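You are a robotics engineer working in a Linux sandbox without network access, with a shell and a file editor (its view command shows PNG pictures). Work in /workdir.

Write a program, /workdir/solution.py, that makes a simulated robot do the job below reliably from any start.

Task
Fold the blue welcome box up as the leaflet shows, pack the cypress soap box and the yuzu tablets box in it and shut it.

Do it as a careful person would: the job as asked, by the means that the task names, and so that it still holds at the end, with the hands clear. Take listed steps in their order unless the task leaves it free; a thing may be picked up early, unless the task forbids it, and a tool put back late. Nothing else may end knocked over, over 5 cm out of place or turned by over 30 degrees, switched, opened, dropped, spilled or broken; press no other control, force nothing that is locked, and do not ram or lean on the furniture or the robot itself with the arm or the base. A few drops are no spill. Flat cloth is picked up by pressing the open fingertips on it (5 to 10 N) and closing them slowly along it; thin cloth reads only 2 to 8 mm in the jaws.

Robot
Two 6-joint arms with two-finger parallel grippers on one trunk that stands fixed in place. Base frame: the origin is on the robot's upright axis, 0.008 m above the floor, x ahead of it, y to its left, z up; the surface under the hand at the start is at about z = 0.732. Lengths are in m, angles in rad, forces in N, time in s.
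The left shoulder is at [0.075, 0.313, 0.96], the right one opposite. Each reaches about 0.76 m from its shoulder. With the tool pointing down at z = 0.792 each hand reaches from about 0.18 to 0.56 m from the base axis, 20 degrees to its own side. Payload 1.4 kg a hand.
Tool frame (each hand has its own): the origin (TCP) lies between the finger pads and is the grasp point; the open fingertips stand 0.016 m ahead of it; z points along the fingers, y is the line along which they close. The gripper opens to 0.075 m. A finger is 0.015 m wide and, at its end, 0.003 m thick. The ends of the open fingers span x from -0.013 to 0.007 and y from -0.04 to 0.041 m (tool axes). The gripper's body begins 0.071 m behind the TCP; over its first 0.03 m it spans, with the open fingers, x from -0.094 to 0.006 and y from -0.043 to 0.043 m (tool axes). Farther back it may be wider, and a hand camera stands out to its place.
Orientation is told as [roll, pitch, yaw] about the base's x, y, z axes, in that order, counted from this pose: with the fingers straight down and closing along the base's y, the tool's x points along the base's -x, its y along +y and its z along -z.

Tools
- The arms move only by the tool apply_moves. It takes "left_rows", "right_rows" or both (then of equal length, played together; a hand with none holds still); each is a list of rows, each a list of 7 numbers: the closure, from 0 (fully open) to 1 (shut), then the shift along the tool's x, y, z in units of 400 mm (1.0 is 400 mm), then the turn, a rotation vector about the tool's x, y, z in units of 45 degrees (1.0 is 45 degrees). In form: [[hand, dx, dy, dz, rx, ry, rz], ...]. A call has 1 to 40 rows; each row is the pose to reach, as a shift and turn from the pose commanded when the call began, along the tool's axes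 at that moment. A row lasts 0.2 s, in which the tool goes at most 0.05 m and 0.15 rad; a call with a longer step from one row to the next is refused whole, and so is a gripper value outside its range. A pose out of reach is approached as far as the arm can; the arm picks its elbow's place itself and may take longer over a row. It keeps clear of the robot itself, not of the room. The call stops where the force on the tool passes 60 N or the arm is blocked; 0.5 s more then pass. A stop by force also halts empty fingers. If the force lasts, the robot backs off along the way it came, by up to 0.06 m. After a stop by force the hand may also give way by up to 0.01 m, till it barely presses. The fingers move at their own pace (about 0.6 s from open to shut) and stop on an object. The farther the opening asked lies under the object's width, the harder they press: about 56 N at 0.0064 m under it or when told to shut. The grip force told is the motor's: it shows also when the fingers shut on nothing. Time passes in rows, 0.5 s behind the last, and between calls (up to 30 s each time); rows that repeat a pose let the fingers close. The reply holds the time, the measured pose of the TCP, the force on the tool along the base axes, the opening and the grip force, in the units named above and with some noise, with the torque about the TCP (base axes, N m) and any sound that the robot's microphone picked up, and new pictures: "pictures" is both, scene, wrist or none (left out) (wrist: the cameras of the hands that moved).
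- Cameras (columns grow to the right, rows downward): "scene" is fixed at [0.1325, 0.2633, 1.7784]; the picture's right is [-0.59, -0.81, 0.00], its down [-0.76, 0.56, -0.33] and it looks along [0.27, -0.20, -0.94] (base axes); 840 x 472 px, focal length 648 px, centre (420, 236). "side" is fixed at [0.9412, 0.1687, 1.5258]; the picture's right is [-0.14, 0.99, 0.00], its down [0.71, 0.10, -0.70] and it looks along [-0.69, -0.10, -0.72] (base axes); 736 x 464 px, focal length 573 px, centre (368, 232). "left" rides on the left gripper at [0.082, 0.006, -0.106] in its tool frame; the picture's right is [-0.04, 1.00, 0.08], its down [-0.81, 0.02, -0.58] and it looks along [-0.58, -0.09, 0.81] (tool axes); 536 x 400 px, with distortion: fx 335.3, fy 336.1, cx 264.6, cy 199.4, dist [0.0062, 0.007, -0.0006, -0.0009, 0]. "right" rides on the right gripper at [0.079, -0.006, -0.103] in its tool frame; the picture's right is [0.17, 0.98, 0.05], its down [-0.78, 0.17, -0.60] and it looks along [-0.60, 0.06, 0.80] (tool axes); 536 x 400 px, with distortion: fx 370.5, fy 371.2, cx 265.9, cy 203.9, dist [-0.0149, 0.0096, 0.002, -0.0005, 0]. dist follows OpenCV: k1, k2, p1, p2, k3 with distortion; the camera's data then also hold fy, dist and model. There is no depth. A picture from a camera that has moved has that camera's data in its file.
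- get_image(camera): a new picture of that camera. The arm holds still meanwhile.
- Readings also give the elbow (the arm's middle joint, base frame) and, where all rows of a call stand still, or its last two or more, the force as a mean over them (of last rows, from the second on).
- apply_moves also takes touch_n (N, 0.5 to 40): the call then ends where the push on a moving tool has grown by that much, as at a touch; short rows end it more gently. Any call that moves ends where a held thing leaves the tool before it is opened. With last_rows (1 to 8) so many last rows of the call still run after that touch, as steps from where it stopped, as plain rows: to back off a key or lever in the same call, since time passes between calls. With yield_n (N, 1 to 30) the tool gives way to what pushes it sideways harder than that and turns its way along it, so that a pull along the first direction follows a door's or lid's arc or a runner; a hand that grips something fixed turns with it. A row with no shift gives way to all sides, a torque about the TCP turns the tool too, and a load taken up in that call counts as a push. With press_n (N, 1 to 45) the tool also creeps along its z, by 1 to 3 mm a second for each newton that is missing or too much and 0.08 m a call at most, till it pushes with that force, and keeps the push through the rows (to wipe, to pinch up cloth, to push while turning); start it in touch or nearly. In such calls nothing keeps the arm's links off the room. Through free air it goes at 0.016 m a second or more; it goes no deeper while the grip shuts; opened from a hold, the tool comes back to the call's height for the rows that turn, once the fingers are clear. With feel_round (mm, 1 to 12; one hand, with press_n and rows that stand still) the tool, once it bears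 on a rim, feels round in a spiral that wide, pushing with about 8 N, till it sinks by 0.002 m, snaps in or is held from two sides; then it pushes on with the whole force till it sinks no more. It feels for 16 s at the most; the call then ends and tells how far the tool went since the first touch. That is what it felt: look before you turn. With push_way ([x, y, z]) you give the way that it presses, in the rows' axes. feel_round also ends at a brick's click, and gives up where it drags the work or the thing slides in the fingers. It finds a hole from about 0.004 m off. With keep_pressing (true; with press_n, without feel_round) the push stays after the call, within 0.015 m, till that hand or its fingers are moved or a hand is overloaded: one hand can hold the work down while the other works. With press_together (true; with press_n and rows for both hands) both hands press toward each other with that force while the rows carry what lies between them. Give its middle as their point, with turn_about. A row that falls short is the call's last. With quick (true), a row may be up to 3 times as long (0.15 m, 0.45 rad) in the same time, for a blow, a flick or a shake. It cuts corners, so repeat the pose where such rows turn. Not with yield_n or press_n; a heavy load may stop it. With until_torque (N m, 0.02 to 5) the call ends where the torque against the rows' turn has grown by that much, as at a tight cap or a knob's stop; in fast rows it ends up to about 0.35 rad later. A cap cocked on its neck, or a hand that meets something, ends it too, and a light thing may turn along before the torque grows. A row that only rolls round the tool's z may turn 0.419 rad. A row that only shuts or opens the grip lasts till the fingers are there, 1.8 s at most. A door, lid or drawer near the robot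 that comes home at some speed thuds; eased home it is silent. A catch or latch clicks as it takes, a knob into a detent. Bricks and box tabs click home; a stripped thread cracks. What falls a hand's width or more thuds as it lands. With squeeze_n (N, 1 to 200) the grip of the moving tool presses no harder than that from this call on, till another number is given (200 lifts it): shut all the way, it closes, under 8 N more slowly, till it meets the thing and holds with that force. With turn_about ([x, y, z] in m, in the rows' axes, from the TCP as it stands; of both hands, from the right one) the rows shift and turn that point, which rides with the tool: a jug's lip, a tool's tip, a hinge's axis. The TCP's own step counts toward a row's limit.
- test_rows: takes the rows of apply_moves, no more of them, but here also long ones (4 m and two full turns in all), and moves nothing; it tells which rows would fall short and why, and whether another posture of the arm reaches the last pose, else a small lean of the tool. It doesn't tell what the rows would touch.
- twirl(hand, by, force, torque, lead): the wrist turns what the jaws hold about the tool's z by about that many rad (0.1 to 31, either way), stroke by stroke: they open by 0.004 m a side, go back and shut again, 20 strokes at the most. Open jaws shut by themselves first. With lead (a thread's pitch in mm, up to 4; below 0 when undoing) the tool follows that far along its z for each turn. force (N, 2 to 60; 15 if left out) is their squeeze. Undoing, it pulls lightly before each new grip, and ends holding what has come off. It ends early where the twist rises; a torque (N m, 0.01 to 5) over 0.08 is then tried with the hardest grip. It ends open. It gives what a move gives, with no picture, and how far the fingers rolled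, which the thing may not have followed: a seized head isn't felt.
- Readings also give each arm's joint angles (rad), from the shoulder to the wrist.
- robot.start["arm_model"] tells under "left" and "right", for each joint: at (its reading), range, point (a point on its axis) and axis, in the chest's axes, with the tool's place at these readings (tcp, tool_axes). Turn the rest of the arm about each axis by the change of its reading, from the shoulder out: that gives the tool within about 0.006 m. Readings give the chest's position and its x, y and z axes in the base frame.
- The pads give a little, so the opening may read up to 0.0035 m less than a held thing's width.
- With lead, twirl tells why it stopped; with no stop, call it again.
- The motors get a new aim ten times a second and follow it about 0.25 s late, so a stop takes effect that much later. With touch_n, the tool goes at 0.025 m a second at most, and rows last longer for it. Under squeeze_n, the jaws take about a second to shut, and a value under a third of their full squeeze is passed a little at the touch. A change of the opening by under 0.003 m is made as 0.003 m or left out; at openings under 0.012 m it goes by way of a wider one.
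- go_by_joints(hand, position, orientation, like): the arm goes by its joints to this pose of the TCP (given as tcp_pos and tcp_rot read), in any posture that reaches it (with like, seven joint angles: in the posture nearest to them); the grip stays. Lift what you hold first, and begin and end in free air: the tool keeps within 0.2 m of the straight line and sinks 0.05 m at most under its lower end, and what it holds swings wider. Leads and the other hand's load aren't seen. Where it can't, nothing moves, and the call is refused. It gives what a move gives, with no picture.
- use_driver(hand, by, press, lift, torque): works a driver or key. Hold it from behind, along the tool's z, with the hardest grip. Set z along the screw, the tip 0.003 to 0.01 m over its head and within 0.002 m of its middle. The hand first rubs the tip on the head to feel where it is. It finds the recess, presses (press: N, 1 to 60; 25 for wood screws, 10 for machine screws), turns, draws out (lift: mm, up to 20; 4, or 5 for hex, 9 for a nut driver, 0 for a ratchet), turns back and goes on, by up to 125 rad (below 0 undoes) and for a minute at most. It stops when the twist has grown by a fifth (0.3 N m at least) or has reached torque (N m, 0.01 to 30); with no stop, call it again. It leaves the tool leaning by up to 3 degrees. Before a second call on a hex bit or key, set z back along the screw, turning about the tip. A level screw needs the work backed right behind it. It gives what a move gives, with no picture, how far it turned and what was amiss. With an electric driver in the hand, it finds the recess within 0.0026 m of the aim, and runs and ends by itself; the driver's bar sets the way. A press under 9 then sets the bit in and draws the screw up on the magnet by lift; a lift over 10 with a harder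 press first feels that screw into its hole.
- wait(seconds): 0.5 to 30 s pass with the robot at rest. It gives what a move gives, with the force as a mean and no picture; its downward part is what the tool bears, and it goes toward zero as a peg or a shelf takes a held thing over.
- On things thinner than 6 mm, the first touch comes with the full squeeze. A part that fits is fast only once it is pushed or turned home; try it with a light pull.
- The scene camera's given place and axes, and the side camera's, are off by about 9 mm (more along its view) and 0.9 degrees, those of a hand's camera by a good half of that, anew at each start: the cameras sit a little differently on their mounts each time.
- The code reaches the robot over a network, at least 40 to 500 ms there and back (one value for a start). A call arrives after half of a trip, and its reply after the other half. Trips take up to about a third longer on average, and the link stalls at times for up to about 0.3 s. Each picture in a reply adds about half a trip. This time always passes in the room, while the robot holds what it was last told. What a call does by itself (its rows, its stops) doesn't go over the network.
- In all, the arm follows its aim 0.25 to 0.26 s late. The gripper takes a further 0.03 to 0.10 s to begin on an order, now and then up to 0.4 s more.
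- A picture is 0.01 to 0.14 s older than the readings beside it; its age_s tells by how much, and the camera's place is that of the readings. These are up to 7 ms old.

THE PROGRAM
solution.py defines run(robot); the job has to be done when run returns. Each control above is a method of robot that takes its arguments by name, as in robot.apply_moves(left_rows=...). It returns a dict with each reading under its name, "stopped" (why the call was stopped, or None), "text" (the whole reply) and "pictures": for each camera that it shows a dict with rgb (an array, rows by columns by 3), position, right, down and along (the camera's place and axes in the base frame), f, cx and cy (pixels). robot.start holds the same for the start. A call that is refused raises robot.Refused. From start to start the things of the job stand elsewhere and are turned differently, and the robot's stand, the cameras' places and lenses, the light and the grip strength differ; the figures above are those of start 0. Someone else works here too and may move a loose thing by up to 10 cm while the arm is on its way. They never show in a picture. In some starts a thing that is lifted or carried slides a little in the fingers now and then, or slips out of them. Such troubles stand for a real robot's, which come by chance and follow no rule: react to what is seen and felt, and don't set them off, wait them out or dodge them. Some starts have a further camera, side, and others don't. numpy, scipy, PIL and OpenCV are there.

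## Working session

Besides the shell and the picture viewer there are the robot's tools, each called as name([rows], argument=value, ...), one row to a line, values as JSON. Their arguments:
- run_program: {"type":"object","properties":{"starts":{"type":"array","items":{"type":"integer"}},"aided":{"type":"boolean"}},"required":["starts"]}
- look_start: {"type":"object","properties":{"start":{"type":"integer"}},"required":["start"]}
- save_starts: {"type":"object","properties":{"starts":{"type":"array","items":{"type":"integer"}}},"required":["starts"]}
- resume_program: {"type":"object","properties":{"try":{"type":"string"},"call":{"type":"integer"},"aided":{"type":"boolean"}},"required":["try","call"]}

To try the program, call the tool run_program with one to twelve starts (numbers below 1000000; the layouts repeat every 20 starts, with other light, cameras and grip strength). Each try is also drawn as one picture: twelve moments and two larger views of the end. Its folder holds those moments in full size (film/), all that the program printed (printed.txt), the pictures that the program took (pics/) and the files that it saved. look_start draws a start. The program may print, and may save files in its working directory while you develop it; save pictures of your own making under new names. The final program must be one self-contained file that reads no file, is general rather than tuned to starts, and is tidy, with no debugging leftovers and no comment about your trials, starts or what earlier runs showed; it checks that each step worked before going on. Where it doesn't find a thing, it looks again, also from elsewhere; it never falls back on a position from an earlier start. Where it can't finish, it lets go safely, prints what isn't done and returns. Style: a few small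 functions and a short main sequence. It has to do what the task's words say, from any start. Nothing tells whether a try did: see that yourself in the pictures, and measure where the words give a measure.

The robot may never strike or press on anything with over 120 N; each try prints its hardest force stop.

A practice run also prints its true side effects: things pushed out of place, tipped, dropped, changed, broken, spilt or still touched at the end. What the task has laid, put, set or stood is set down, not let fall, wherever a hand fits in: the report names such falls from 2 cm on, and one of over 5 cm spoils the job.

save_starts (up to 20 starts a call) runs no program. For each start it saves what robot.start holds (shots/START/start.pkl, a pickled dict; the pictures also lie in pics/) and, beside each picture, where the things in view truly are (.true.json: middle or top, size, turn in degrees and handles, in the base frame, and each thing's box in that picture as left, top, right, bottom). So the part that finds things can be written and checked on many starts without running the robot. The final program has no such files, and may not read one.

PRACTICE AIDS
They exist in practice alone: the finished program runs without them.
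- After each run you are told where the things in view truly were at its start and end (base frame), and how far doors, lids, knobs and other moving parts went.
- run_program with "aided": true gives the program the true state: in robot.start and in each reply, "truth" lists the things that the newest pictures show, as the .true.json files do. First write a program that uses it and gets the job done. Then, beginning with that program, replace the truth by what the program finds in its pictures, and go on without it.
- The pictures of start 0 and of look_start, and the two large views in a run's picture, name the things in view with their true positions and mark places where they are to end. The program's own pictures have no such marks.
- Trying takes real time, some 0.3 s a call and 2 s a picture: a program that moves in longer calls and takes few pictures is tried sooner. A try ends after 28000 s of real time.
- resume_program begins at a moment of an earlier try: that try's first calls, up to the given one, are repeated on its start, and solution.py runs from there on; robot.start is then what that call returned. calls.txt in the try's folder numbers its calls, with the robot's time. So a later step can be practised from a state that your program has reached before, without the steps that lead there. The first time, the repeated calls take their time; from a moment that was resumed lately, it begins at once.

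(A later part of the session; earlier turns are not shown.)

```bash
cd /workdir && cat src/g_fold.py
```

```text
# ---------------------------------------------------------------- folding the tray

TRAY = {name: 0. if name.endswith(('floor', 'lid', 'tuck', 'wing')) else 89.5 for name in PANELS}
CORNER = (6.5, 0, 0)  # the fingertip's edge on the camera's side
SLANT = dict(out=25, spot=CORNER)
NOTCH = np.array([(111, 108, 0), (.35, 1, 0)])  # where a fingertip can push the blank, and the way out from there
FLAP_EDGES = np.array([[(-49, 200, 0), (-1, 0, 0)], [(49, 200, 0), (1, 0, 0)], [(15, 221, 0), (0, 1, 0)]])


def cos(deg):
    return np.cos(np.radians(deg))


def sin(deg):
    return np.sin(np.radians(deg))


def on(panel, folds, *point):
    """Where a point of a panel lies at these folds, and the panel's normal."""
    m = panel_poses(folds)[panel]
    return carry(m, point), m[:3, 2]


def attempt(rig, action, *args):
    """Carries an action out and leaves both hands parked; tells whether it ran to its end."""
    try:
        action(rig, *args)
        rig.park()
        return True
    except Trouble:
        rig.retreat()
        return False


def loose_parts(rig):
    """How the walls and the ears may stand now; while the lid is low, the box may as well rest on that."""
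    folds = rig.folds
    if folds['back'] < 45:
        return [[{'back': deg, 'floor': tipped * deg} for deg in range(0, 46, 3) for tipped in (0, 1)]]
    walls = [angles(name, int(folds[name]) - 18, 102, 2) for name in ('back', 'front') if folds[name] > 45]
    ears = [angles(name, -48, 0, 6) if folds[name] < 45 else angles(name, 60, 99) for name in folds if 'ear' in name]
    return walls + ears if folds['right outer'] < 20 else []


def crease(rig, name, good, least, action, *args):
    """Repeats an action till the fold stays at a good angle; it has to keep the least one."""
    for _ in range(4):
        if rig.folds[name] >= good:
            return
        if rig.folds['right outer'] < 20:
            square(rig)
        choices = *loose_parts(rig), angles(name, int(rig.folds[name]) - 9, 108, 2)
        if attempt(rig, action, *args):
            rig.folds[name] = good + 5
        rig.look(*choices)
    if rig.folds[name] < least:
        raise Trouble(f'the {name} flap stays at only {rig.folds[name]:.0f} degrees')


def slide(rig, by_notches):
    """Pushes the box by its edges, with fingertips that are kept a hair above the table, on which they would jam."""
    def edge_point(hand, edge, s, away=0.):
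        return carry(rig.own(hand, between(rig.place, goal, s)), edge[0] + away * edge[1])

    def pulled(hand, edge):
        start, outside, end = (edge_point(hand, edge, *step) for step in ((0, 0), (0, 1), (1, 0)))
        return (end - start) @ (outside - start)

    def touch(hand, s, away=0.):
        x, y, z = edge_point(hand, edges[hand], s, away)
        back = np.interp(norm(HOME[:2, 3] + (x, y) - SHOULDER), (349, 650), (-15, 52))
        return at(x, y, z, yaw=0, back=max(3, back), spot=CORNER) if by_notches else at(x, y, z, back=back, **SLANT)

    def trails():
        return np.array([rig.trail(hand) for hand in HANDS])

    rig.frame, goal = HOME, pose(p=(rig.goal, 0 if by_notches else np.clip(rig.place[1, 3], -30, 30), TABLE))
    edges = {hand: NOTCH if by_notches else min(FLAP_EDGES, key=lambda edge: pulled(hand, edge)) for hand in HANDS}
    length = max(norm(edge_point(hand, edge, 1) - edge_point(hand, edge, 0)) for hand, edge in edges.items())
    rig.go('left', *([shifted(touch(hand, 0, 12), 0, z / 3, z) for z in (80, 12, 0)] for hand in HANDS))
    rig.go('left', *(pushing(touch(hand, 0, 12), 0, 0, -6) for hand in HANDS))
    levels, lifts, end = 1 - trails()[:, 2], -1 - trails()[:, 2], 1 + 6 / length
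    for step in [(0, 6)] + [(s, 0) for s in np.linspace(0, end, 2 + int(length / 8))]:
        rig.go('left', *(shifted(touch(hand, *step), 0, 0, lift) for hand, lift in zip(HANDS, lifts)))
        lifts += .8 * (levels - lifts + trails()[:, 2]) + np.maximum(norm(trails()[:, :2], axis=1) - 9, 0) / 4
    rig.go('left', *([shifted(touch(hand, end, 6), 0, z / 3, z) for z in (15, 80)] for hand in HANDS))


def square(rig):
    """Brings the box to where it is to be worked on."""
    flat = rig.folds['back'] < 8
    for _ in range(5):
        if rig.in_place(1 if flat else (1, 2, 1)):
            return
        attempt(rig, slide, flat or rig.place[0, 3] < 270)  # no hand fits between a near box and the robot
        rig.look(*loose_parts(rig))
    if not rig.in_place(3):
        raise Trouble('the box does not slide into place')


def hold(rig, hand, way):
    """Presses the box on the table."""
    touch = pushing(way, 0, 0, 0)
    rig.go(hand, [shifted(touch, 0, 50, 110), shifted(touch, 0, 0, 11)])
    rig.go(hand, [touch, way], step=6)


def let_go(rig, hand):
    rig.go(hand, [shifted(rig.here(hand), *shift) for shift in ((0, 0, 0), (0, 0, 15), (0, 50, 110))], step=25)


def flap_hold(drag=0.):
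    return at(0, 170, CARD, out=40, width=OPEN, spot=CORNER, push=(drag, 0, -30))


def pry(rig, hand, x, y):
    """Starts a crease: one finger pins the floor at x, y while the other grips the flap's cut edge and levers it up."""
    def way(tilt, z, span=OPEN, force=0.):
        way = at(x, y, z, back=np.sign(x) * tilt, spot=(0, -np.sign(x) * span / 2, 0), push=(0, 0, -force))
        return opened(way, OPEN if span == OPEN else 20)

    level = -np.degrees(CARD / OPEN)
    rig.go(hand, [way(level, 110), way(level, 12)])
    rig.go(hand, [way(level, CARD), way(level, CARD, OPEN, 36)], step=4)
    rig.go(hand, way(level, CARD, 71, 36), hold=4, squeeze_n=22)
    rig.go(hand, [way(tilt, CARD, 71 - tilt ** 2 / 450, 36) for tilt in range(5, 36, 5)], hold=10)
    rig.go(hand, [way(20, CARD, 69, 30), way(20, CARD, OPEN, 30)], hold=2)
    rig.go(hand, [way(15, CARD), way(15, 40), way(0, 110)], step=15, squeeze_n=200)


def fold_back(rig, hand):
    """Swings the back wall over, with a finger under the lid's wing; the hand is turned away from the leaflet."""
    def way(deg, force=0.):
        reach, drop = np.interp(deg, (40, 70, 90, 130, 170), (148, 145, 145, 132, 130)), np.interp(deg, (90, 130), (15, 0))
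        swing = np.interp(deg, (40, 70), (20, 0))
        return at(51.5 + reach * cos(deg), 98, reach * sin(deg) - drop, out=50 - swing / 5, swing=swing,
                  push=(-force * sin(deg), 0, force * cos(deg)))

    hold(rig, OTHER[hand], flap_hold())
    rig.go(hand, [at(*p, out=46, swing=20) for p in ((30, 210, 140), (160, 175, 110), (184, 160, 20), (206, 98, 18), (189, 98, 18))])
    rig.go(hand, [way(deg, 1.5) for deg in range(22, 143, 8)], hold=25)
    rig.go(hand, [way(deg) for deg in range(142, 65, -10)] + [at(120, 210, 140, out=50), PARK])
    let_go(rig, OTHER[hand])


def fold_front(rig, hand):
    """Swings the front wall over, with a finger under its edge."""
    def way(deg, force=0.):
        return at(-54 - 58 * cos(deg), -50, 58 * sin(deg) - np.interp(deg, (15, 45), (12, 9)), **SLANT,
                  back=np.interp(deg, (30, 90), (18, 0)), push=(force, 0, force * cos(deg) / 2))

    hold(rig, OTHER[hand], flap_hold())
    rig.go(hand, [shifted(way(15), *shift) for shift in ((0, 120, 120), (-6, 0, 50), (-6, 0, 0))])
    rig.go(hand, [way(deg, 3) for deg in range(15, 96, 8)], flap_hold(-3), step=5)
    rig.go(hand, [at(-32, -50, 48, **SLANT, push=(4, 0, 0)), wall_way(-1, 135, 3)], step=5)
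    press_home(rig, hand, -1, 149)


def wall_way(s, deg, force=0.):
    """A fingertip on the outside of the back wall (s = 1) or of the front wall."""
    return at(s * (51.5 + 46 * cos(deg) + 3 * sin(deg)), 25 if s > 0 else -50, 1.5 + 46 * sin(deg) - 1.5 * cos(deg), **SLANT,
              push=(-s * force * sin(deg), 0, force * cos(deg)))


def to_wall(s, y=25):
    behind, before = ((20, 215, 150), (150, 200, 120), (150, 130, 45), (150, y, 45)), ((-95, 0, 110), (-95, -50, 45))
    return [at(*p, **SLANT) for p in (behind if s > 0 else before)]


def press_home(rig, hand, s, deg):
    """Presses a wall that leans inward down to that angle till its crease has set, and takes both hands away."""
    force = 4.
    for _ in range(6):
        rig.go(hand, wall_way(s, deg, force), flap_hold(4 * s), step=5, hold=3)
        force = np.clip(force + np.clip(rig.trail(hand) @ wall_way(s, deg, 1)[1][1:], -7, 7), 0, 34)
    back = [wall_way(s, deg) for deg in range(135, 110 if s > 0 else 70, -10)]
    rig.go(hand, [wall_way(s, 135, 3), *back, *to_wall(s)[::-1], PARK], flap_hold())
    let_go(rig, OTHER[hand])


def press_wall(rig, hand, s):
    hold(rig, OTHER[hand], flap_hold())
    rig.go(hand, to_wall(s))
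    rig.go(hand, [wall_way(s, deg, 3) for deg in range(115 if s > 0 else 75, 136, 10)], flap_hold(3 * s))
    press_home(rig, hand, s, 154)


def raise_walls(rig):
    crease(rig, 'back', 13, 9, pry, 'left', 36, 104)
    rig.goal = np.clip(rig.goal + 45, 340, HOME[0, 3])
    crease(rig, 'front', 13, 9, pry, 'right', -38, 45)
    crease(rig, 'back', 60, 50, fold_back, 'left')
    rig.goal = HOME[0, 3]
    crease(rig, 'front', 55, 55, fold_front, 'left')
    crease(rig, 'front', 81, 72, press_wall, 'left', -1)
    crease(rig, 'back', 79, 72, press_wall, 'left', 1)


def fold_ear(rig, hand, wall):
    """Swings an ear in from below, while the other hand's open jaws hold the floor and keep the walls upright."""
    def way(deg, force=0., reach=36.):
        point, normal = on(f'left {wall} ear', {wall: rig.folds[wall], f'left {wall} ear': deg}, s * 68, 90 + reach, -3)
        return at(*point, yaw=80, out=22, back=np.interp(deg, (0, 150), (25, 30 if s > 0 else -15)),
                  push=force * normal if deg < 90 else (0, -force, 0))

    s, start = 1 if wall == 'back' else -1, min(-35, rig.folds[f'{hand} {wall} ear'] - 28)
    hold(rig, OTHER[hand], at(4, 37, 9, out=35, back=13, width=54, spot=CORNER, push=(0, 0, -34)))
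    rig.go(hand, [shifted(way(start), 0, 80, 100), shifted(way(start + 10, 0, 70), 0, 0, 20), way(start)])
    rig.go(hand, [way(deg, 2) for deg in (*range(-15, 136, 15), 152)], hold=20)
    rig.go(hand, [way(deg) for deg in (130, 110, 90, 70)] + [shifted(way(70), 0, 70, 60), PARK])
    let_go(rig, OTHER[hand])


def fold_ears(rig):
    for hand, wall in 2 * list(product(HANDS, ('back', 'front'))):  # the second round is for ears that were knocked back
        crease(rig, f'{hand} {wall} ear', 78, 70, fold_ear, hand, wall)


def grip_front(rig, hand, grip=at(-53, 45, 25, out=30, back=2)):
    """Takes the front wall between the jaws, sets it upright and, if need be, the box straight."""
    wide = opened(shifted(grip, 1.5 - 45 * cos(rig.folds['front']), 0, 0), 30)
    rig.go(hand, [shifted(wide, 0, 50, 90), wide])
    rig.go(hand, opened(wide, 0), hold=3, squeeze_n=30)
    rig.go(hand, grip)
    if not rig.in_place():
        rig.frame = rig.place = HOME
        rig.go(hand, grip, step=10)
    rig.go(hand, pushing(grip, 0, 0, -10))
    rig.folds['front'] = 90.
    rig.look(hands=[OTHER[hand]])


def free_front(rig, hand):
    wide = opened(shifted(rig.here(hand), -5, 0, 0), 20)
    rig.go(hand, rig.here(hand), hold=2)
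    rig.go(hand, [wide] * 3 + [shifted(wide, 0, 20, 70 - wide[0][2, 3]), shifted(wide, -30, 140, 70), PARK], squeeze_n=200)


def lift_way(deg, force=0.):
    """A finger's flank under the edge of the side flap."""
    point, normal = on('left outer', {'left outer': deg}, -30, 214.6, -1.5)
    width = np.interp(deg, (35, 85), (0, 68))
    return at(*point, yaw=0, lean=18, out=min(45, 100 - deg), width=width, spot=(6.5, -5.5 - width / 2, -22),
              push=force * (normal + (deg < 55) * rx(90) @ normal))


def roll_way(deg, width=68.):
    """One fingertip on the inner wall as it turns over the upright outer wall, which stands between the jaws."""
    top = min(88, .85 * deg)
    point, normal = on('left inner', {'left outer': 90, 'left top': top, 'left inner': deg - top}, -30, 196, -2)
    return at(*point, yaw=0, lean=18, out=np.interp(deg, (0, 60), (10, 0)), width=width, spot=(6.5, -width / 2, 0),
              push=2.5 * normal)


def astride(y, z, width, force=0., out=0.):
    """The jaws astride a side wall, with the outer fingertip at y and z."""
    return at(-28, y, z, yaw=0, lean=18, out=out, width=width, spot=(6.5, width / 2, 0), push=(0, 0, -force))


TO_SIDE = [at(-40, 200, 130, yaw=0), astride(105, 90, 30), astride(105, 12, 30)]


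def lift_side(rig, hand):
    """Gets a finger under a side flap, while the other hand lifts the box, and creases the flap."""
    grip = rig.here(OTHER[hand])
    rig.go(hand, [shifted(lift_way(11), 0, 40, z) for z in (80, 0)], shifted(grip, 0, 0, 30))
    rig.go(hand, lift_way(11))
    rig.go(hand, [lift_way(15, 1), lift_way(25, 1)], [grip, pushing(grip, 0, 0, -14)])
    rig.go(hand, [lift_way(deg, 1) for deg in (35, 45, 55, 65, 75)], hold=5)
    rig.go(hand, [lift_way(55), shifted(lift_way(35), 0, 30, 0), shifted(lift_way(35), 0, 30, 70)])


def turn_side_over(rig, hand):
    """Turns a creased side flap up and over, whether it is still straight or has been rolled before."""
    outer = rig.folds[hand + ' outer']
    if rig.folds[hand + ' top'] + rig.folds[hand + ' inner'] < 55:
        rig.go(hand, [shifted(lift_way(15), 0, y, z) for y, z in ((40, 90), (40, 0), (0, 0))])
        rig.go(hand, [lift_way(deg, 1) for deg in (25, 35, 45, 55, 65, 75, 85, 90)])
        rig.go(hand, [roll_way(deg) for deg in range(15, 91, 15)])
        rig.go(hand, [roll_way(105), roll_way(120)])
        rig.go(hand, [roll_way(deg, width) for deg, width in np.linspace((120, 62), (135, 37), 5)])
    else:
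        rig.go(hand, [astride(180, z, OPEN, out=45) for z in (110, 46 * sin(outer))])
        rig.go(hand, [astride(95 + 48 * cos(deg), 47 * sin(deg), OPEN, out=45) for deg in np.linspace(outer, 92, 4)], step=10)
        rig.go(hand, [*[astride(93, 47, 50, out=45)] * 3, astride(93, 47, 50, out=20),
                      roll_way(108, 47), roll_way(122, 43), roll_way(135, 37)], step=6)
    rig.go(hand, [astride(96, 30, 24, 2)] * 3 + [astride(96, 14, 27, 4)], step=6, hold=3)
    if rig.trail(hand)[2] < -10:
        raise Trouble('the inner wall does not go down')


def side_states(hand):
    """How a side flap may stand: rolled, straight or sprung back."""
    sprung = [(outer, *rest) for outer in range(0, 71, 5) for rest in ((0, 0), (35, 5), (55, 18), (55, 60), (30, 62))]
    return [dict(zip((hand + ' outer', hand + ' top', hand + ' inner'), state)) for state in [(90, 90, 90)] + sprung]


def draw_down(rig, hand):
    """Pinches a rolled side and slides down it, which draws its tab into the slot."""
    rig.go(hand, astride(97, 15, 14), hold=2)
    for squeeze in (9, 13, 18):  # the lightest grip that closes the wall slides best
        if rig.arms[hand].width > 10.5:
            rig.go(hand, opened(astride(96, 15, 12), 0), hold=4, squeeze_n=squeeze)
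    for force in (28, 37, 46):
        if 'click' not in rig.heard:
            rig.go(hand, opened(astride(96, 8, 12, force), 0), step=2, hold=8)
    rig.go(hand, opened(astride(96, 10, 12), 0))
    rig.go(hand, [TO_SIDE[-1]] * 2 + TO_SIDE[::-1] + [PARK], squeeze_n=200)


def roll_side(rig, hand):
    """Rolls a side flap over the ears and pinches it."""
    rig.heard = ''
    grip_front(rig, OTHER[hand])
    if rig.folds[hand + ' outer'] < 22:
        lift_side(rig, hand)
    if rig.folds[OTHER[hand] + ' outer'] < 82:  # the ear of a leaning wall stands too high for the roll
        rig.go(hand, to_wall(1, 50) + [at(74, 50, 45, **SLANT)], hold=3)
        rig.go(hand, to_wall(1, 50)[::-1])
    rig.go(hand, PARK)
    rig.look(angles('back', 72, 96), side_states(hand), hands=[hand])
    turn_side_over(rig, hand)
    rig.go(hand, opened(astride(96, 15, 12), 0), hold=8, squeeze_n=50)
    if not 6 < rig.arms[hand].width < 13:
        raise Trouble('the side wall does not close up')
    draw_down(rig, hand)
    free_front(rig, OTHER[hand])


def seat(rig, hand):
    """Presses a rolled side down, so that its tab clicks home."""
    if 'click' not in rig.heard:
        rig.go(hand, TO_SIDE)
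        draw_down(rig, hand)
    top = at(-10, 87, 61, back=15)
    above = [shifted(top, -20, 60, 50), shifted(top, 0, 0, 35), shifted(top, 0, 0, 9)]
    rig.go(hand, above)
    rig.go(hand, pushing(top, 0, 0, -28), step=6, hold=3)
    rig.go(hand, [top, *above[::-1]])


def roll_sides(rig):
    for hand in ('right', 'left'):
        rig.heard, seated = '', rig.folds[hand + ' outer'] > 82
        for _ in range(6):
            if not seated:
                action = seat if rig.folds[hand + ' outer'] > 82 else roll_side
                attempt(rig, action, hand)
                rig.look(side_states(hand))
                seated = action == seat and rig.folds[hand + ' outer'] > 82 and 'click' in rig.heard
        if not seated:
            raise Trouble(f'the tab of the {hand} side has not clicked home')
    rig.folds = dict(TRAY)
```

```bash
cd /workdir && cat src/e_rig.py src/h_pack.py
```

```text
# ---------------------------------------------------------------- moving and looking

def at(x, y, z, yaw=-90., out=0., back=0., lean=0., swing=0., width=0., spot=(0, 0, 0), push=(0, 0, 0)):
    """A waypoint: the pose that puts a spot near the tip (tool axes) at x, y, z, and the effort (opening and push).

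    The hand leans toward its own side by out, toward the robot by back and toward its camera by lean; swing turns the
    leaning hand about the upright."""
    tip = pose(rz(swing) @ ry(-back) @ rx(-out) @ rz(yaw) @ ry(-lean) @ DOWN, (x, y, z)) @ pose(p=np.negative(spot))
    return tip, np.r_[width, push].astype(float)


def shifted(way, *shift):
    return pose(p=shift) @ way[0], way[1]


def pushing(way, *push):
    return way[0], np.r_[way[1][0], push]


def opened(way, width):
    return way[0], np.r_[width, way[1][1:]]


def mirrored(hand, m):
    return m if hand == 'left' else MIRROR @ m @ MIRROR


TABLE = 740.
SHOULDER = np.array([75., 313.])
HOME = pose(p=(380, 0, TABLE))  # where the box is folded
PARK = at(-105, 225, 175, yaw=-60, out=20, width=OPEN)
AWAY = at(-180, 530, 210, yaw=-30, width=OPEN)


class Rig:
    """The robot with its arms and cameras, and the box as it was last seen."""

    def __init__(self, robot):
        self.robot, self.arms = robot, {hand: Arm(robot.start, hand) for hand in HANDS}
        self.scene = camera_pose(robot.start['pictures']['scene'])
        self.frame, self.place, self.folds, self.heard = HOME, HOME, dict.fromkeys(PANELS, 0.), ''
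        self.goal = HOME[0, 3]

    def in_place(self, slack=1):
        """Whether the box lies straight ahead, at the distance that is its goal for now."""
        off = self.place[0, 3] - self.goal, self.place[1, 3], gap(self.place, HOME)[1]
        return np.all(np.abs(off) < np.multiply(slack, (12, 20, 4)))

    def own(self, hand, m):
        """A pose as it is written in that hand's waypoints."""
        return mirrored(hand, inv(self.frame) @ m)

    def here(self, hand):
        """The hand's last waypoint, without its push."""
        told = self.arms[hand].told
        return pushing((self.own(hand, told.tip), told.effort), 0, 0, 0)

    def trail(self, hand):
        """How far the hand has stayed short of its last waypoint."""
        return (self.here(hand)[0] - self.own(hand, self.arms[hand].tip()))[:3, 3]

    def room(self, hand, way):
        return self.arms[hand].room(self.frame @ mirrored(hand, way[0]))

    def plan(self, ways, step):
        """Rows, each for all hands that move, on straight lines through the waypoints."""
        rows = [{hand: self.arms[hand].told for hand in ways}]
        for i in range(max(map(len, ways.values()))):
            was, goals = rows[-1], {}
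            for hand, way in ways.items():
                tip, (width, x, y, z) = way[min(i, len(way) - 1)]
                goals[hand] = self.frame @ mirrored(hand, tip), np.r_[width, self.frame[:3, :3] @ (x, SIDE[hand] * y, z)]
            count = 1 + int(max(max(*np.divide(gap(was[hand].tip, tip), (step, 7)), norm((effort - was[hand].effort)[1:]) / 6)
                                for hand, (tip, effort) in goals.items()))
            for s in np.arange(1, count + 1) / count:
                rows.append({hand: self.arms[hand].row(between(was[hand].tip, tip, s),
                                                       was[hand].effort * (1 - s) + effort * s, rows[-1][hand].q)
                             for hand, (tip, effort) in goals.items()})
        return rows[1:]

    def bridge(self, rows):
        """The rows with more of them between those that lie too far apart for the robot."""
        out = [{hand: self.arms[hand].told for hand in rows[0]}]
        for row in rows:
            was = out[-1]
            count = 1 + int(max(max(np.divide(gap(was[hand].tool, r.tool), (45, 7.8))) for hand, r in row.items()))
            for s in np.arange(1, count + 1) / count:
                angles = {hand: was[hand].q * (1 - s) + r.q * s for hand, r in row.items()}
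                out.append({hand: row[hand]._replace(q=q, tool=self.arms[hand].forward(q)[0]) for hand, q in angles.items()})
        return out[1:]

    def go(self, hand, way, other=None, step=35., hold=0, **options):
        """Moves a hand, and with it the other one, through waypoints and holds the last for so many rows."""
        rows = self.plan({h: w if isinstance(w, list) else [w] for h, w in ((hand, way), (OTHER[hand], other)) if w}, step)
        rows += rows[-1:] * hold
        while rows:
            rows, options = self.play(self.bridge(rows), options), {}

    def play(self, rows, options):
        """Sends one call's worth of rows and gives those that remain."""
        told = {hand: arm.told for hand, arm in self.arms.items()}
        reply = self.robot.apply_moves(**{hand + '_rows': [self.arms[hand].encode(row[hand]) for row in rows[:40]]
                                          for hand in rows[0]}, **options)
        text, steps = reply['text'], [{**told, **row} for row in [told, *rows]]
        ended = re.search(r'(?:in |\()row (\d+)', text)
        done = int(ended.group(1)) if ended else min(40, len(rows))
        self.heard += ' '.join(re.findall(r'heard.*', text))
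        for hand, arm in self.arms.items():
            arm.read(reply)
            arm.told = steps[done][hand]
            short = re.search(hand + r' hand out of reach.*?short by ([\d.]+) m and ([\d.]+) rad', text)
            if reply['stopped']:
                arm.settle(arm.told.effort[0])
            elif short:
                arm.fall_short(steps[done - 1][hand], np.array(short.groups(), float) * (1000, 57.3))
        if reply['stopped'] and 'left the tool' in text:
            return steps[done + 1:] or steps[-1:]
        if reply['stopped'] or ended and any(gap(self.arms[h].told.tip, row.tip)[0] > 15 for h, row in rows[-1].items()):
            raise Trouble(f"a move has ended early ({reply['stopped'] or 'out of reach'})")
        return [] if ended else rows[40:]

    def park(self, way=PARK):
        self.frame = HOME
        self.go('left', way, way, hold=1, squeeze_n=200)
        for hand, arm in self.arms.items():
            if np.greater(gap(arm.told.tip, arm.tip()), (9, 4)).any():
                arm.settle(OPEN)
                self.go(hand, way, hold=1)

    def retreat(self):
        """Lowers a small box that is still held, lets go and lifts both hands off the work."""
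        self.frame, ways = HOME, []
        for hand, arm in self.arms.items():
            if arm.width > arm.told.effort[0] + 35:
                self.go(hand, shifted(self.here(hand), 0, 0, 5 - self.here(hand)[0][2, 3]), step=10)
            slack = self.own(hand, arm.tip()), np.r_[min(OPEN, arm.width + 10), 0, 0, 0]
            ways.append([slack] * 4 + [shifted(slack, 0, 0, max(0, 130 - slack[0][2, 3]))])
        self.go('left', *ways, squeeze_n=200)
        self.park()

    def view(self, camera):
        pic = self.robot.get_image(camera=camera)['pictures'][camera]
        return View(pic, self.scene if camera == 'scene' else self.arms[camera].camera(pic))

    def look(self, *choices, hands=HANDS):
        """Sees where the box is and how it is folded, and makes its frame that of the next moves."""
        views = [self.view(camera) for camera in ('scene', *hands)]
        self.place, self.folds, count = track_box(views, self.place, self.folds, choices)
        self.frame = self.place
        if count < 80:
            raise Trouble('the box is not to be seen')


def angles(name, low, high, step=3):
    return [{name: deg} for deg in range(low, high + 1, step)]


def find_blank(rig):
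    """Finds the flat blank in the scene camera, and that camera's true pose over it."""
    for way in (AWAY, shifted(AWAY, 150, -100, 50), PARK):
        rig.park(way)
        view = rig.view('scene')
        place, score = search_box(view, pose(p=(340, 0, TABLE)), {}, 280, range(-70, 71, 2))
        fit = score > .55 and fit_camera(view, place, [1])
        if fit:
            rig.place, rig.scene = place, place @ fit[0]
            return
    raise Trouble('the flat box is not to be seen')


SURVEY = [(-90, 10, 0, 150), (-90, -20, 20, 90), (-60, 0, -15, 150), (-30, 25, 0, 90), (0, 0, 10, 150), (0, 45, -15, 150),
          (0, -20, -15, 90), (40, 25, 20, 90), (45, 55, -10, 150), (80, 55, 20, 100), (80, 20, 0, 150), (80, 25, 30, 150)]


def survey(rig, hand):
    """Pictures of the blank from a hand's camera at each of SURVEY's yaws, leans and heights."""
    arm, pic, sightings = rig.arms[hand], rig.view(hand).pic, []
    eye = pose(p=(0, 0, -TIP)) @ arm.bracket(pic)

    def in_view(way):
        uv = project(pic, inv(rig.place) @ HOME @ mirrored(hand, way[0]) @ eye, RIM) / pic['rgb'].shape[1::-1]
        return np.all((uv > .04) & (uv < (.96, .75)), 1).sum()

    for yaw, out, back, z in SURVEY:
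        ways = [at(x - HOME[0, 3], y, z, yaw, out, back, width=OPEN)
                for x in range(240, 450, 40) for y in range(-120, 330, 40) if np.hypot(x, y) < 450]
        way = next((w for w in sorted(ways, key=in_view, reverse=True) if rig.room(hand, w) > 8), None)
        if way:
            rig.go(hand, way, hold=2)
            pic = rig.view(hand).pic
            sightings.append((arm.q + arm.bend(arm.q), arm.bracket(pic), pic))
    rig.go(hand, [at(-60, 250, 190, yaw=20, width=OPEN), AWAY])
    return sightings


def calibrate(rig):
    """Finds the blank and measures both arms' errors against it."""
    for _ in range(3):
        find_blank(rig)
        fits = {hand: arm.calibrate(survey(rig, hand), rig.place) for hand, arm in rig.arms.items()}
        now = track_box([rig.view('scene')], rig.place, {}, [])[0]
        if all(fits.values()) and gap(now, rig.place)[0] < 2:
            break
    else:
        raise Trouble('the arms could not be measured against the box')
    for hand, arm in rig.arms.items():
        arm.offsets, arm.base, arm.mount = fits[hand]
    tip = HOME @ at(-60, 0, 50)[0]
    read = [arm.row(mirrored(hand, tip), np.zeros(4), arm.q).tool[:2, 3] for hand, arm in rig.arms.items()]
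    centred = pose(p=(*np.mean(read, 0) - tip[:2, 3], 0))
    rig.place, rig.scene = centred @ rig.place, centred @ rig.scene
    for arm in rig.arms.values():
        arm.base = centred @ arm.base
        arm.told = arm.told._replace(tip=arm.tip())


# ---------------------------------------------------------------- handling the small boxes

def nearer_hand(item):
    return 'left' if item.place[1, 3] > 0 else 'right'


def best_grasp(rig, hand, item):
    """Makes the item's frame that of the next moves; gives the yaw and the leans that reach it best."""
    def ease(grasp):
        room = min(8, *(rig.room(hand, at(0, 0, z, **grasp)) for z in (5, 60)))
        return room - abs(grasp['lean'] - 12) / 10 - abs(grasp['out']) / 3 - at(0, 0, 0, **grasp)[0][:3, 0] @ forward

    rig.frame = item.place
    forward = rig.own(hand, np.eye(4))[:3, 0]
    return max((dict(yaw=yaw, lean=lean, out=out) for yaw in (0, 180) for lean in (0, 12, 22, 32)
                for out in (0, -8, 8, -16, 16)), key=ease)


def take(rig, hand, item):
    """Grips a small box across its width, looking at it twice on the way down; gives the hand's lean."""
    x, y = item.place[:2, 3] - SHOULDER * (1, SIDE[hand])
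    rig.frame = pose(rz(np.degrees(np.arctan2(y, x))), item.place[:3, 3])
    way = max((at(-45 - 1.5 * lean, 0, 130, yaw=0, lean=lean, width=OPEN) for lean in (0, 10, 20, 30)),
              key=lambda way: min(5, rig.room(hand, way)))
    for reach in (120, 25):
        rig.go(hand, way, hold=1)
        found = find_items(rig.view(hand), item.place[:3, 3], reach)
        if not found:
            raise Trouble('a small box is no longer where it was')
        item = found[0]
        grasp = best_grasp(rig, hand, item)
        way = at(0, 0, 60, width=OPEN, **grasp)
    rig.go(hand, [way, at(0, 0, 5, width=OPEN, **grasp)], step=15)
    rig.go(hand, at(0, 0, 5, **grasp), hold=14, squeeze_n=5)
    carry_to(rig, hand, at(0, 0, 20, **grasp))
    return grasp['lean']


def carry_to(rig, hand, way, step=25.):
    rig.go(hand, way, step=step)
    if not 38 < rig.arms[hand].width < 60:
        raise Trouble('a small box is not in the jaws')


def set_down(rig, hand, way):
    """Lowers what the hand holds till it rests, and lets it go."""
    carry_to(rig, hand, [shifted(way, 0, 0, 12), way], step=12)
    rig.go(hand, pushing(way, 0, 0, -2), hold=1)
    loose = opened(way, rig.arms[hand].width + 7)
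    rig.go(hand, [loose] * 4 + [shifted(loose, 0, 0, 90)], step=20, squeeze_n=200)


def flat_goal(rig):
    """Where the flat blank is to lie: as near to HOME as the leaflet, which stands somewhere behind it, surely allows."""
    ways = np.array([rz(deg)[:, 0] for deg in range(-22, 23, 2)]).T
    behind = np.maximum((np.vstack(outlines(rig.place, {})) @ ways).max(0), 530)
    room = (behind - (np.vstack(outlines(np.eye(4), {})) @ ways).max(0)) / ways[0]
    return min(HOME[0, 3], room.min())


def work_area(rig, x):
    """How far each cell of MAP is from where the blank and the hands will pass."""
    free = np.ones(MAP.shape[:2], np.uint8)
    for s in np.linspace(0, 1, 12):
        for p in outlines(between(rig.place, pose(p=(x, 0, TABLE)), s), {}):
            cv2.fillConvexPoly(free, cells(p), 0)
    for near, far, side in ((x - 110, 480, 200), (x - 55, 435, 215), (325, 375, 260), (x, min(x + 45, 380) + 261, 135)):
        cv2.fillConvexPoly(free, cells(np.array([(near, -side, 0), (near, side, 0), (far, side, 0), (far, -side, 0)])), 0)
    return CELL * cv2.distanceTransform(free, cv2.DIST_L2, 5)


def in_the_way(item, area, margin):
    points = [(a * item.size[0], b * item.size[1], 0) for a in (-.5, 0, .5) for b in (-.5, .5)]
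    columns, rows = cells(carry(item.place, points)).T
    return area[rows, columns].min() < margin


def bare_table(view, distance):
    """How far each cell of MAP is from the table's rim and from other things than the small box at that distance."""
    colours, wood, pale = (cv2.blur(view.from_above(m, TABLE), (3, 3)) for m in surfaces(view))
    ring, table = (distance > 60) & (distance < 90), wood * pale > .3
    if table[ring].mean() < .3:
        return np.zeros_like(wood)
    change = colours - np.median(colours[ring & table], 0)
    steep = cv2.morphologyEx(colours, cv2.MORPH_GRADIENT, np.ones((3, 3))).max(2)
    odd = ((np.ptp(change, axis=2) > .2) | (np.abs(change.mean(2)) > .4) | (steep > .1)) & (distance > 62)
    _, marks, sizes, _ = cv2.connectedComponentsWithStats(np.uint8(odd))
    room = CELL * cv2.distanceTransform(np.uint8(~odd | (sizes[marks, cv2.CC_STAT_AREA] < 150)), cv2.DIST_L2, 5)
    _, patches = cv2.connectedComponents(np.uint8(room > 12))
    return room * (patches == patches.flat[distance.argmin()])


def free_spot(rig, hand, item, area):
    """A place near a small box that is clear of everything and of the work area, and easy to reach."""
    distance, reach = (norm(MAP[..., :2] - p, axis=2) for p in (item.place[:2, 3], SHOULDER * (1, SIDE[hand])))
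    room = np.maximum(*(bare_table(rig.view(camera), distance) for camera in ('scene', hand)))
    clearance = cv2.erode(np.minimum(room, area), np.ones(np.int32(item.size / CELL)))
    merit = np.minimum(clearance, 30) - 100 * (clearance < 12) - distance / 20 - np.maximum(np.abs(reach - 370) - 110, 0) / 4
    if merit.max() < -20:
        raise Trouble('there is no free place for a small box that is in the way')
    return pose(p=MAP.reshape(-1, 3)[merit.argmax()] + (0, 0, TABLE))


def set_aside(rig, item, area):
    hand = nearer_hand(item)
    spot, lean = free_spot(rig, hand, item, area), take(rig, hand, item)
    rig.frame = spot
    carry_to(rig, hand, at(0, 0, 20, yaw=0, lean=lean))
    set_down(rig, hand, at(0, 0, 5, yaw=0, lean=lean))


def make_room(rig):
    """Sets the small boxes aside where they are in the way."""
    rig.goal = flat_goal(rig)
    area = work_area(rig, rig.goal)
    for margin in range(13, 0, -2):
        items = [item for item in spot_items(rig, 2) if in_the_way(item, area, margin)]
        if not items:
            rig.park()
            rig.look()
            return
        attempt(rig, set_aside, items[0], area)
    raise Trouble('a small box stays in the way')


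def put_in(rig, item, level):
    """Lays a small box in the tray, on so many others; the hand leans back, so that the wrist clears the open lid."""
    hand = nearer_hand(item)
    lean = take(rig, hand, item)
    rig.frame = rig.place
    carry_to(rig, hand, [at(20, 310, 30, yaw=-20, lean=lean), at(-25, 235, 30, lean=lean)])
    rig.look(hands=[])
    carry_to(rig, hand, [at(0, y, 92, lean=lean, back=14) for y in (200, 0)])
    set_down(rig, hand, at(12, 0, CARD + 11 + level * HEIGHT, lean=lean, back=14))
    rig.go(hand, shifted(rig.here(hand), -15, 150, 20))


def contents(rig):
    """The colour in the middle of the tray, apart from its brightness."""
    view = rig.view('scene')
    points = carry(rig.place, [[(x, y, 25) for x in range(-10, 31, 2) for y in range(-30, 31, 2)]])
    colour = np.median(sample(surfaces(view)[0], project(view.pic, view.camera, points))[0], 0)
    return colour - colour.mean()


def pack(rig):
    packed = 0
    for _ in range(8):
        item = min(spot_items(rig, 2 - packed), key=lambda i: i.size[0])
        before = contents(rig)
        attempt(rig, put_in, item, packed)
        rig.look()
        packed += int(norm(contents(rig) - before) > .12)
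        if packed == 2:
            return
    raise Trouble('a small box could not be put in')
```

```bash
cd /workdir && awk '$2>=335 && $2<=356' runs/081_start50/trace.txt | cut -c1-260; ls runs/081_start50; cat dev/hook.py | head -120
```

```text
0 336   look 386,22,0 e0,-1,1 
0 337   near c4,13,-18
1 338 park+2 || l -179,530,210 e1,0,0 r -178,527,208 e2,-3,-2
0 341   spot 0.85@560,348 e0,3,2
0 342   near c5,15,-20
0 342 put_in 1
1 343 take+7 || l -44,1,133 e1,1,3
0 344   near 0.60@571,352 e2,-9,2 | 0.22@635,391
1 345 take+7 || l 0,-3,62 e0,-3,2
0 346   near 0.32@574,353 e3,-12,-2
1 347 take+14 || l 0,-2,8 e0,-2,3
0 348 ! take+15 heard: crack
1 348 take+15 || l 0,-1,6 e0,-1,1 w38
1 349 take+16 || l 0,2,14 e0,2,-6 w38
1 350 put_in+5 || l -26,238,28 e-1,3,-2 w38
0 351   look 386,23,0 e0,0,1 
1 352 put_in+7 || l 1,3,92 e1,3,0 w38
1 353 set_down+2 || l 12,0,32 e0,0,1 w38
1 354 set_down+3 || l 10,1,29 e-2,1,-2 w38
1 355 set_down+5 || l 12,2,119 e0,2,-2
1 356 put_in+9 || l 0,150,140 e3,0,-1
calls.txt
film
film.png
log.pkl
pics
printed.txt
solution.py
states.pkl
trace.txt


# ================================================================ DEV HOOK
import pickle, time, glob, sys, os, traceback
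np.set_printoptions(precision=1, suppress=True, linewidth=200)
TN = {'front': 'front wall', 'back': 'back wall', 'lid': 'lid', 'tuck': 'tuck flap'}
for _h in HANDS:
    TN.update({f'{_h} {a}': f'{_h} {b}' for a, b in (('front ear', 'front ear'), ('back ear', 'back ear'), ('outer', 'outer wall'), ('top', 'wall top'), ('inner', 'inner wall'), ('wing', 'lid wing'))})
SL = "slide"
KNOWN = ('time', 'left_', 'right_', 'left joints', 'right joints', 'chest', 'taken', 'stops so far')
def ints(v): return ','.join(str(int(round(x))) for x in v)
def short(k): return ''.join(w[0] for w in k.split()) if ' ' in k else k
def xyw(m): return np.r_[m[:2, 3], to_vec(m[:3, :3])[2]]
class D:
    log, truth, n, W, rig, shown, lines, states, t0 = [], {}, 0, None, None, {}, [], {}, time.time()
def say(s, level=0):
    D.lines.append((level, D.n, s))
    with open('trace.txt', 'a') as f: f.write(f"{level} {D.n} {s}\n")
def where():
    f = sys._getframe(); o = []
    while f:
        if f.f_code.co_name not in ('where', 'note', 'call', 'play', 'go', 'view', 'run', 'attempt', 'dev_attempt', 'dev_play', 'dev_look', '<listcomp>', '<genexpr>', '<dictcomp>', 'carry_to'):
            return f'{f.f_code.co_name}+{f.f_lineno - f.f_code.co_firstlineno}'
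        f = f.f_back
def tfolds(): return {'floor': D.truth.get('blue welcome box', {}).get('tilt', 0), **{k: D.truth.get('blue welcome box ' + v, {}).get('now', 0.) for k, v in TN.items()}}
def tpose(name, deg=0):
    t = D.truth.get(name)
    if t is None: return None
    m = pose(rz(t['yaw'] + deg), (*1000 * np.array(t['centre'][:2]), TABLE))
    return m if D.W is None else D.W @ m
def tbox(): return tpose('blue welcome box', 90)
class Proxy:
    def __init__(self, robot): self._r, self.start, self.Refused = robot, robot.start, robot.Refused; self.note(robot.start)
    def note(self, reply):
        for t in reply.get('truth') or []: D.truth[t['name']] = t
        for l in reply['text'].split('\n'):
            if not l.startswith(KNOWN): say(f"! {where()} {l.replace('out of reach, approached as far as the arm can', '')[:140]}", int('left the tool' in l))
    def __getattr__(self, k):
        def call(**a):
            if k == 'apply_moves' and any(where().startswith(p) for p in PICS): a['pictures'] = 'both'
            r = getattr(self._r, k)(**a); D.n += 1; self.note(r); D.reply = r
            return r
        return call
def record(rig, kind, **k):
    D.log.append(dict(kind=kind, n=D.n, tag=where(), frame=rig.frame, place=rig.place, folds=dict(rig.folds), tbox=tbox(), tfolds=tfolds(), items={n: (tpose(n), D.truth[n]) for n in D.truth if n.endswith(('soap box', 'tablets box'))},
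                      qs={h: a.q for h, a in rig.arms.items()}, ws={h: a.width for h, a in rig.arms.items()}, **k))
_play, _view, _look, _attempt, _spot, _find, _fb = Rig.play, Rig.view, Rig.look, attempt, spot_items, find_items, find_blank
def dev_play(rig, rows, options):
    last = rows[:40][-1]
    try: return _play(rig, rows, options)
    finally:
        record(rig, 'move')
        for c, p in (D.reply.get('pictures') or {}).items():
            if c != 'side': record(rig, 'pic', cam=c, pic=p, camera=rig.scene if c == 'scene' else rig.arms[c].camera(p))
        f = tfolds(); ch = {k: v for k, v in f.items() if abs(v - D.shown.get(k, 0)) > 1.5}; D.shown.update(ch)
        e = ' '.join(f"{h[0]} {ints(rig.own(h, a.tip())[:2, 3])},{rig.own(h, a.tip())[2, 3]:.{int(where().startswith(SL))}f} e{ints((rig.own(h, a.tip()) - rig.own(h, last[h].tip))[:3, 3])}" + (f" w{a.width:.0f}" if abs(a.width - last[h].effort[0]) > 2 else '') for h, a in rig.arms.items() if h in last)
        b = xyw(inv(rig.place) @ tbox()) if D.truth and D.W is not None else [0]
        say(f"{where()} {' '.join(f'{short(k)}={v:.0f}' for k, v in ch.items())}|{'box ' + ints(b) if max(map(abs, b)) > 2.5 else ''}| {e}" + ''.join(f' {f[k] if k in f else D.reply[k]:.1f}' for k in FINE), 1)
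def dev_view(rig, camera):
    v = _view(rig, camera); record(rig, 'pic', cam=camera, pic=v.pic, camera=v.camera); D.log[-1]['tag'] = sys._getframe(1).f_code.co_name + ' ' + sys._getframe(2).f_code.co_name
    return v
def dev_look(rig, *choices, hands=HANDS):
    before = rig.place, dict(rig.folds); t = time.time()
    try: _look(rig, *choices, hands=hands)
    finally:
        record(rig, 'look', before=before, choices=choices, hands=hands); f = tfolds(); names = {k for c in choices for d in c for k in d} - {'floor'}
        if D.truth: say(f"  look {ints(xyw(rig.place))} e{ints(xyw(inv(tbox()) @ rig.place))} " + ' '.join(f'{short(k)}{f[k]:.0f}{v - f[k]:+.0f}' for k, v in rig.folds.items() if k in names or abs(v - f[k]) > (4 if ' ' not in k else 15) or abs(f[k] - D.lastf.get(k, 0)) > 4))
        else: say(f"  look {ints(xyw(rig.place))} " + ' '.join(f'{short(k)}{v:.0f}' for k, v in rig.folds.items() if k in names))
        D.lastf = f
D.lastf = {}
def snapshot(rig):
    D.states[D.n] = pickle.dumps(dict(time=D.reply.get('time'), step=D.step, W=D.W, truth=D.truth, rig={k: v for k, v in vars(rig).items() if k not in ('robot', 'arms')}, arms={h: dict(vars(a), told=tuple(a.told)) for h, a in rig.arms.items()}))
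def dev_attempt(rig, action, *args):
    if action.__name__ == STOP: raise SystemExit
    snapshot(rig); say(f"{action.__name__} {' '.join(str(a) for a in args if isinstance(a, (str, int)))}")
    def act(*a):
        try: action(*a)
        except Trouble as e: say(f'TROUBLE {e}'); raise
    o = _attempt(rig, act, *args)
    if ONCE: raise SystemExit
    if action.__name__ in ('put_in', 'set_aside', 'close_lid') and D.truth:
        say('  ' + ' '.join(f"{n[0]} {ints(xyw(inv(tbox()) @ tpose(n)))} z{1000 * (t['foot_top_z'][0] - D.truth['blue welcome box']['foot_top_z'][0]):.0f} t{t['tilt']}" for n, t in D.truth.items() if n.endswith(('soap box', 'tablets box'))))
    return o
def item_text(i):
    T = [tpose(n) for n in D.truth if n.endswith(('soap box', 'tablets box'))]
    e = min((xyw(inv(t) @ i.place) for t in T), key=lambda e: norm(e[:2])) if T else None
    return f"{i.score:.2f}@{ints(i.place[:2, 3])}" + (f" e{ints([*e[:2], (e[2] + 90) % 180 - 90])}" if e is not None and norm(e[:2]) < 40 else '')
def spot_items(rig, count):
    o = _spot(rig, count); say('  spot ' + ' | '.join(map(item_text, o))); return o
def find_items(view, centre, reach, *a):
    o = _find(view, centre, reach, *a)
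    if reach < 200: say('  near ' + ' | '.join(map(item_text, o[:2])))
    return o
_contents = contents
def contents(rig):
    o = _contents(rig); say('  near c' + ints(100 * o)); return o
def find_blank(rig):
    _fb(rig); say(f'blank {ints(xyw(rig.place))}')
Rig.play, Rig.view, Rig.look, attempt = dev_play, dev_view, dev_look, dev_attempt
def run(robot):
    first = 0
    try:
        if 'arm_model' in robot.start and not RESUME: rig = Rig(Proxy(robot))
        else:
            S = pickle.load(open(glob.glob(f'/workdir/runs/{RESUME[0]}*')[0] + '/states.pkl', 'rb')); s = pickle.loads(S[RESUME[1]])
            rig = Rig.__new__(Rig); rig.goal = 380.; vars(rig).update(s['rig']); rig.arms = {}; D.W, D.truth, D.n, first = s['W'], s['truth'], RESUME[1], s['step']; D.reply = robot.start; D.shown = tfolds()
            for h, v in s['arms'].items(): rig.arms[h] = Arm.__new__(Arm); vars(rig.arms[h]).update(v, told=Row(*v['told']))
            rig.robot = Proxy(robot); rig.folds.update(FIX)
        D.rig, D.step = rig, first
        if DO: exec(DO, {**globals(), 'rig': rig}); raise SystemExit
        for D.step in range(first, len(STEPS)):
            STEPS[D.step][1](rig)
            if D.step == 0:
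                if D.truth: D.W = rig.place @ inv(tbox())
                say('cal ' + ' '.join(f'{ints(a.offsets)} m{ints(a.mount[:3, 3])}' for a in rig.arms.values()) + (f' W{ints(xyw(inv(HOME) @ D.W @ HOME))}' if D.truth else '')); snapshot(rig)
        say('DONE')
    except Trouble as e: say(f'FAILED {e}')
    except SystemExit: say('STOP')
    except Exception: say('CRASH ' + traceback.format_exc()[-700:].replace('\n', ' // '))
    finally:
```

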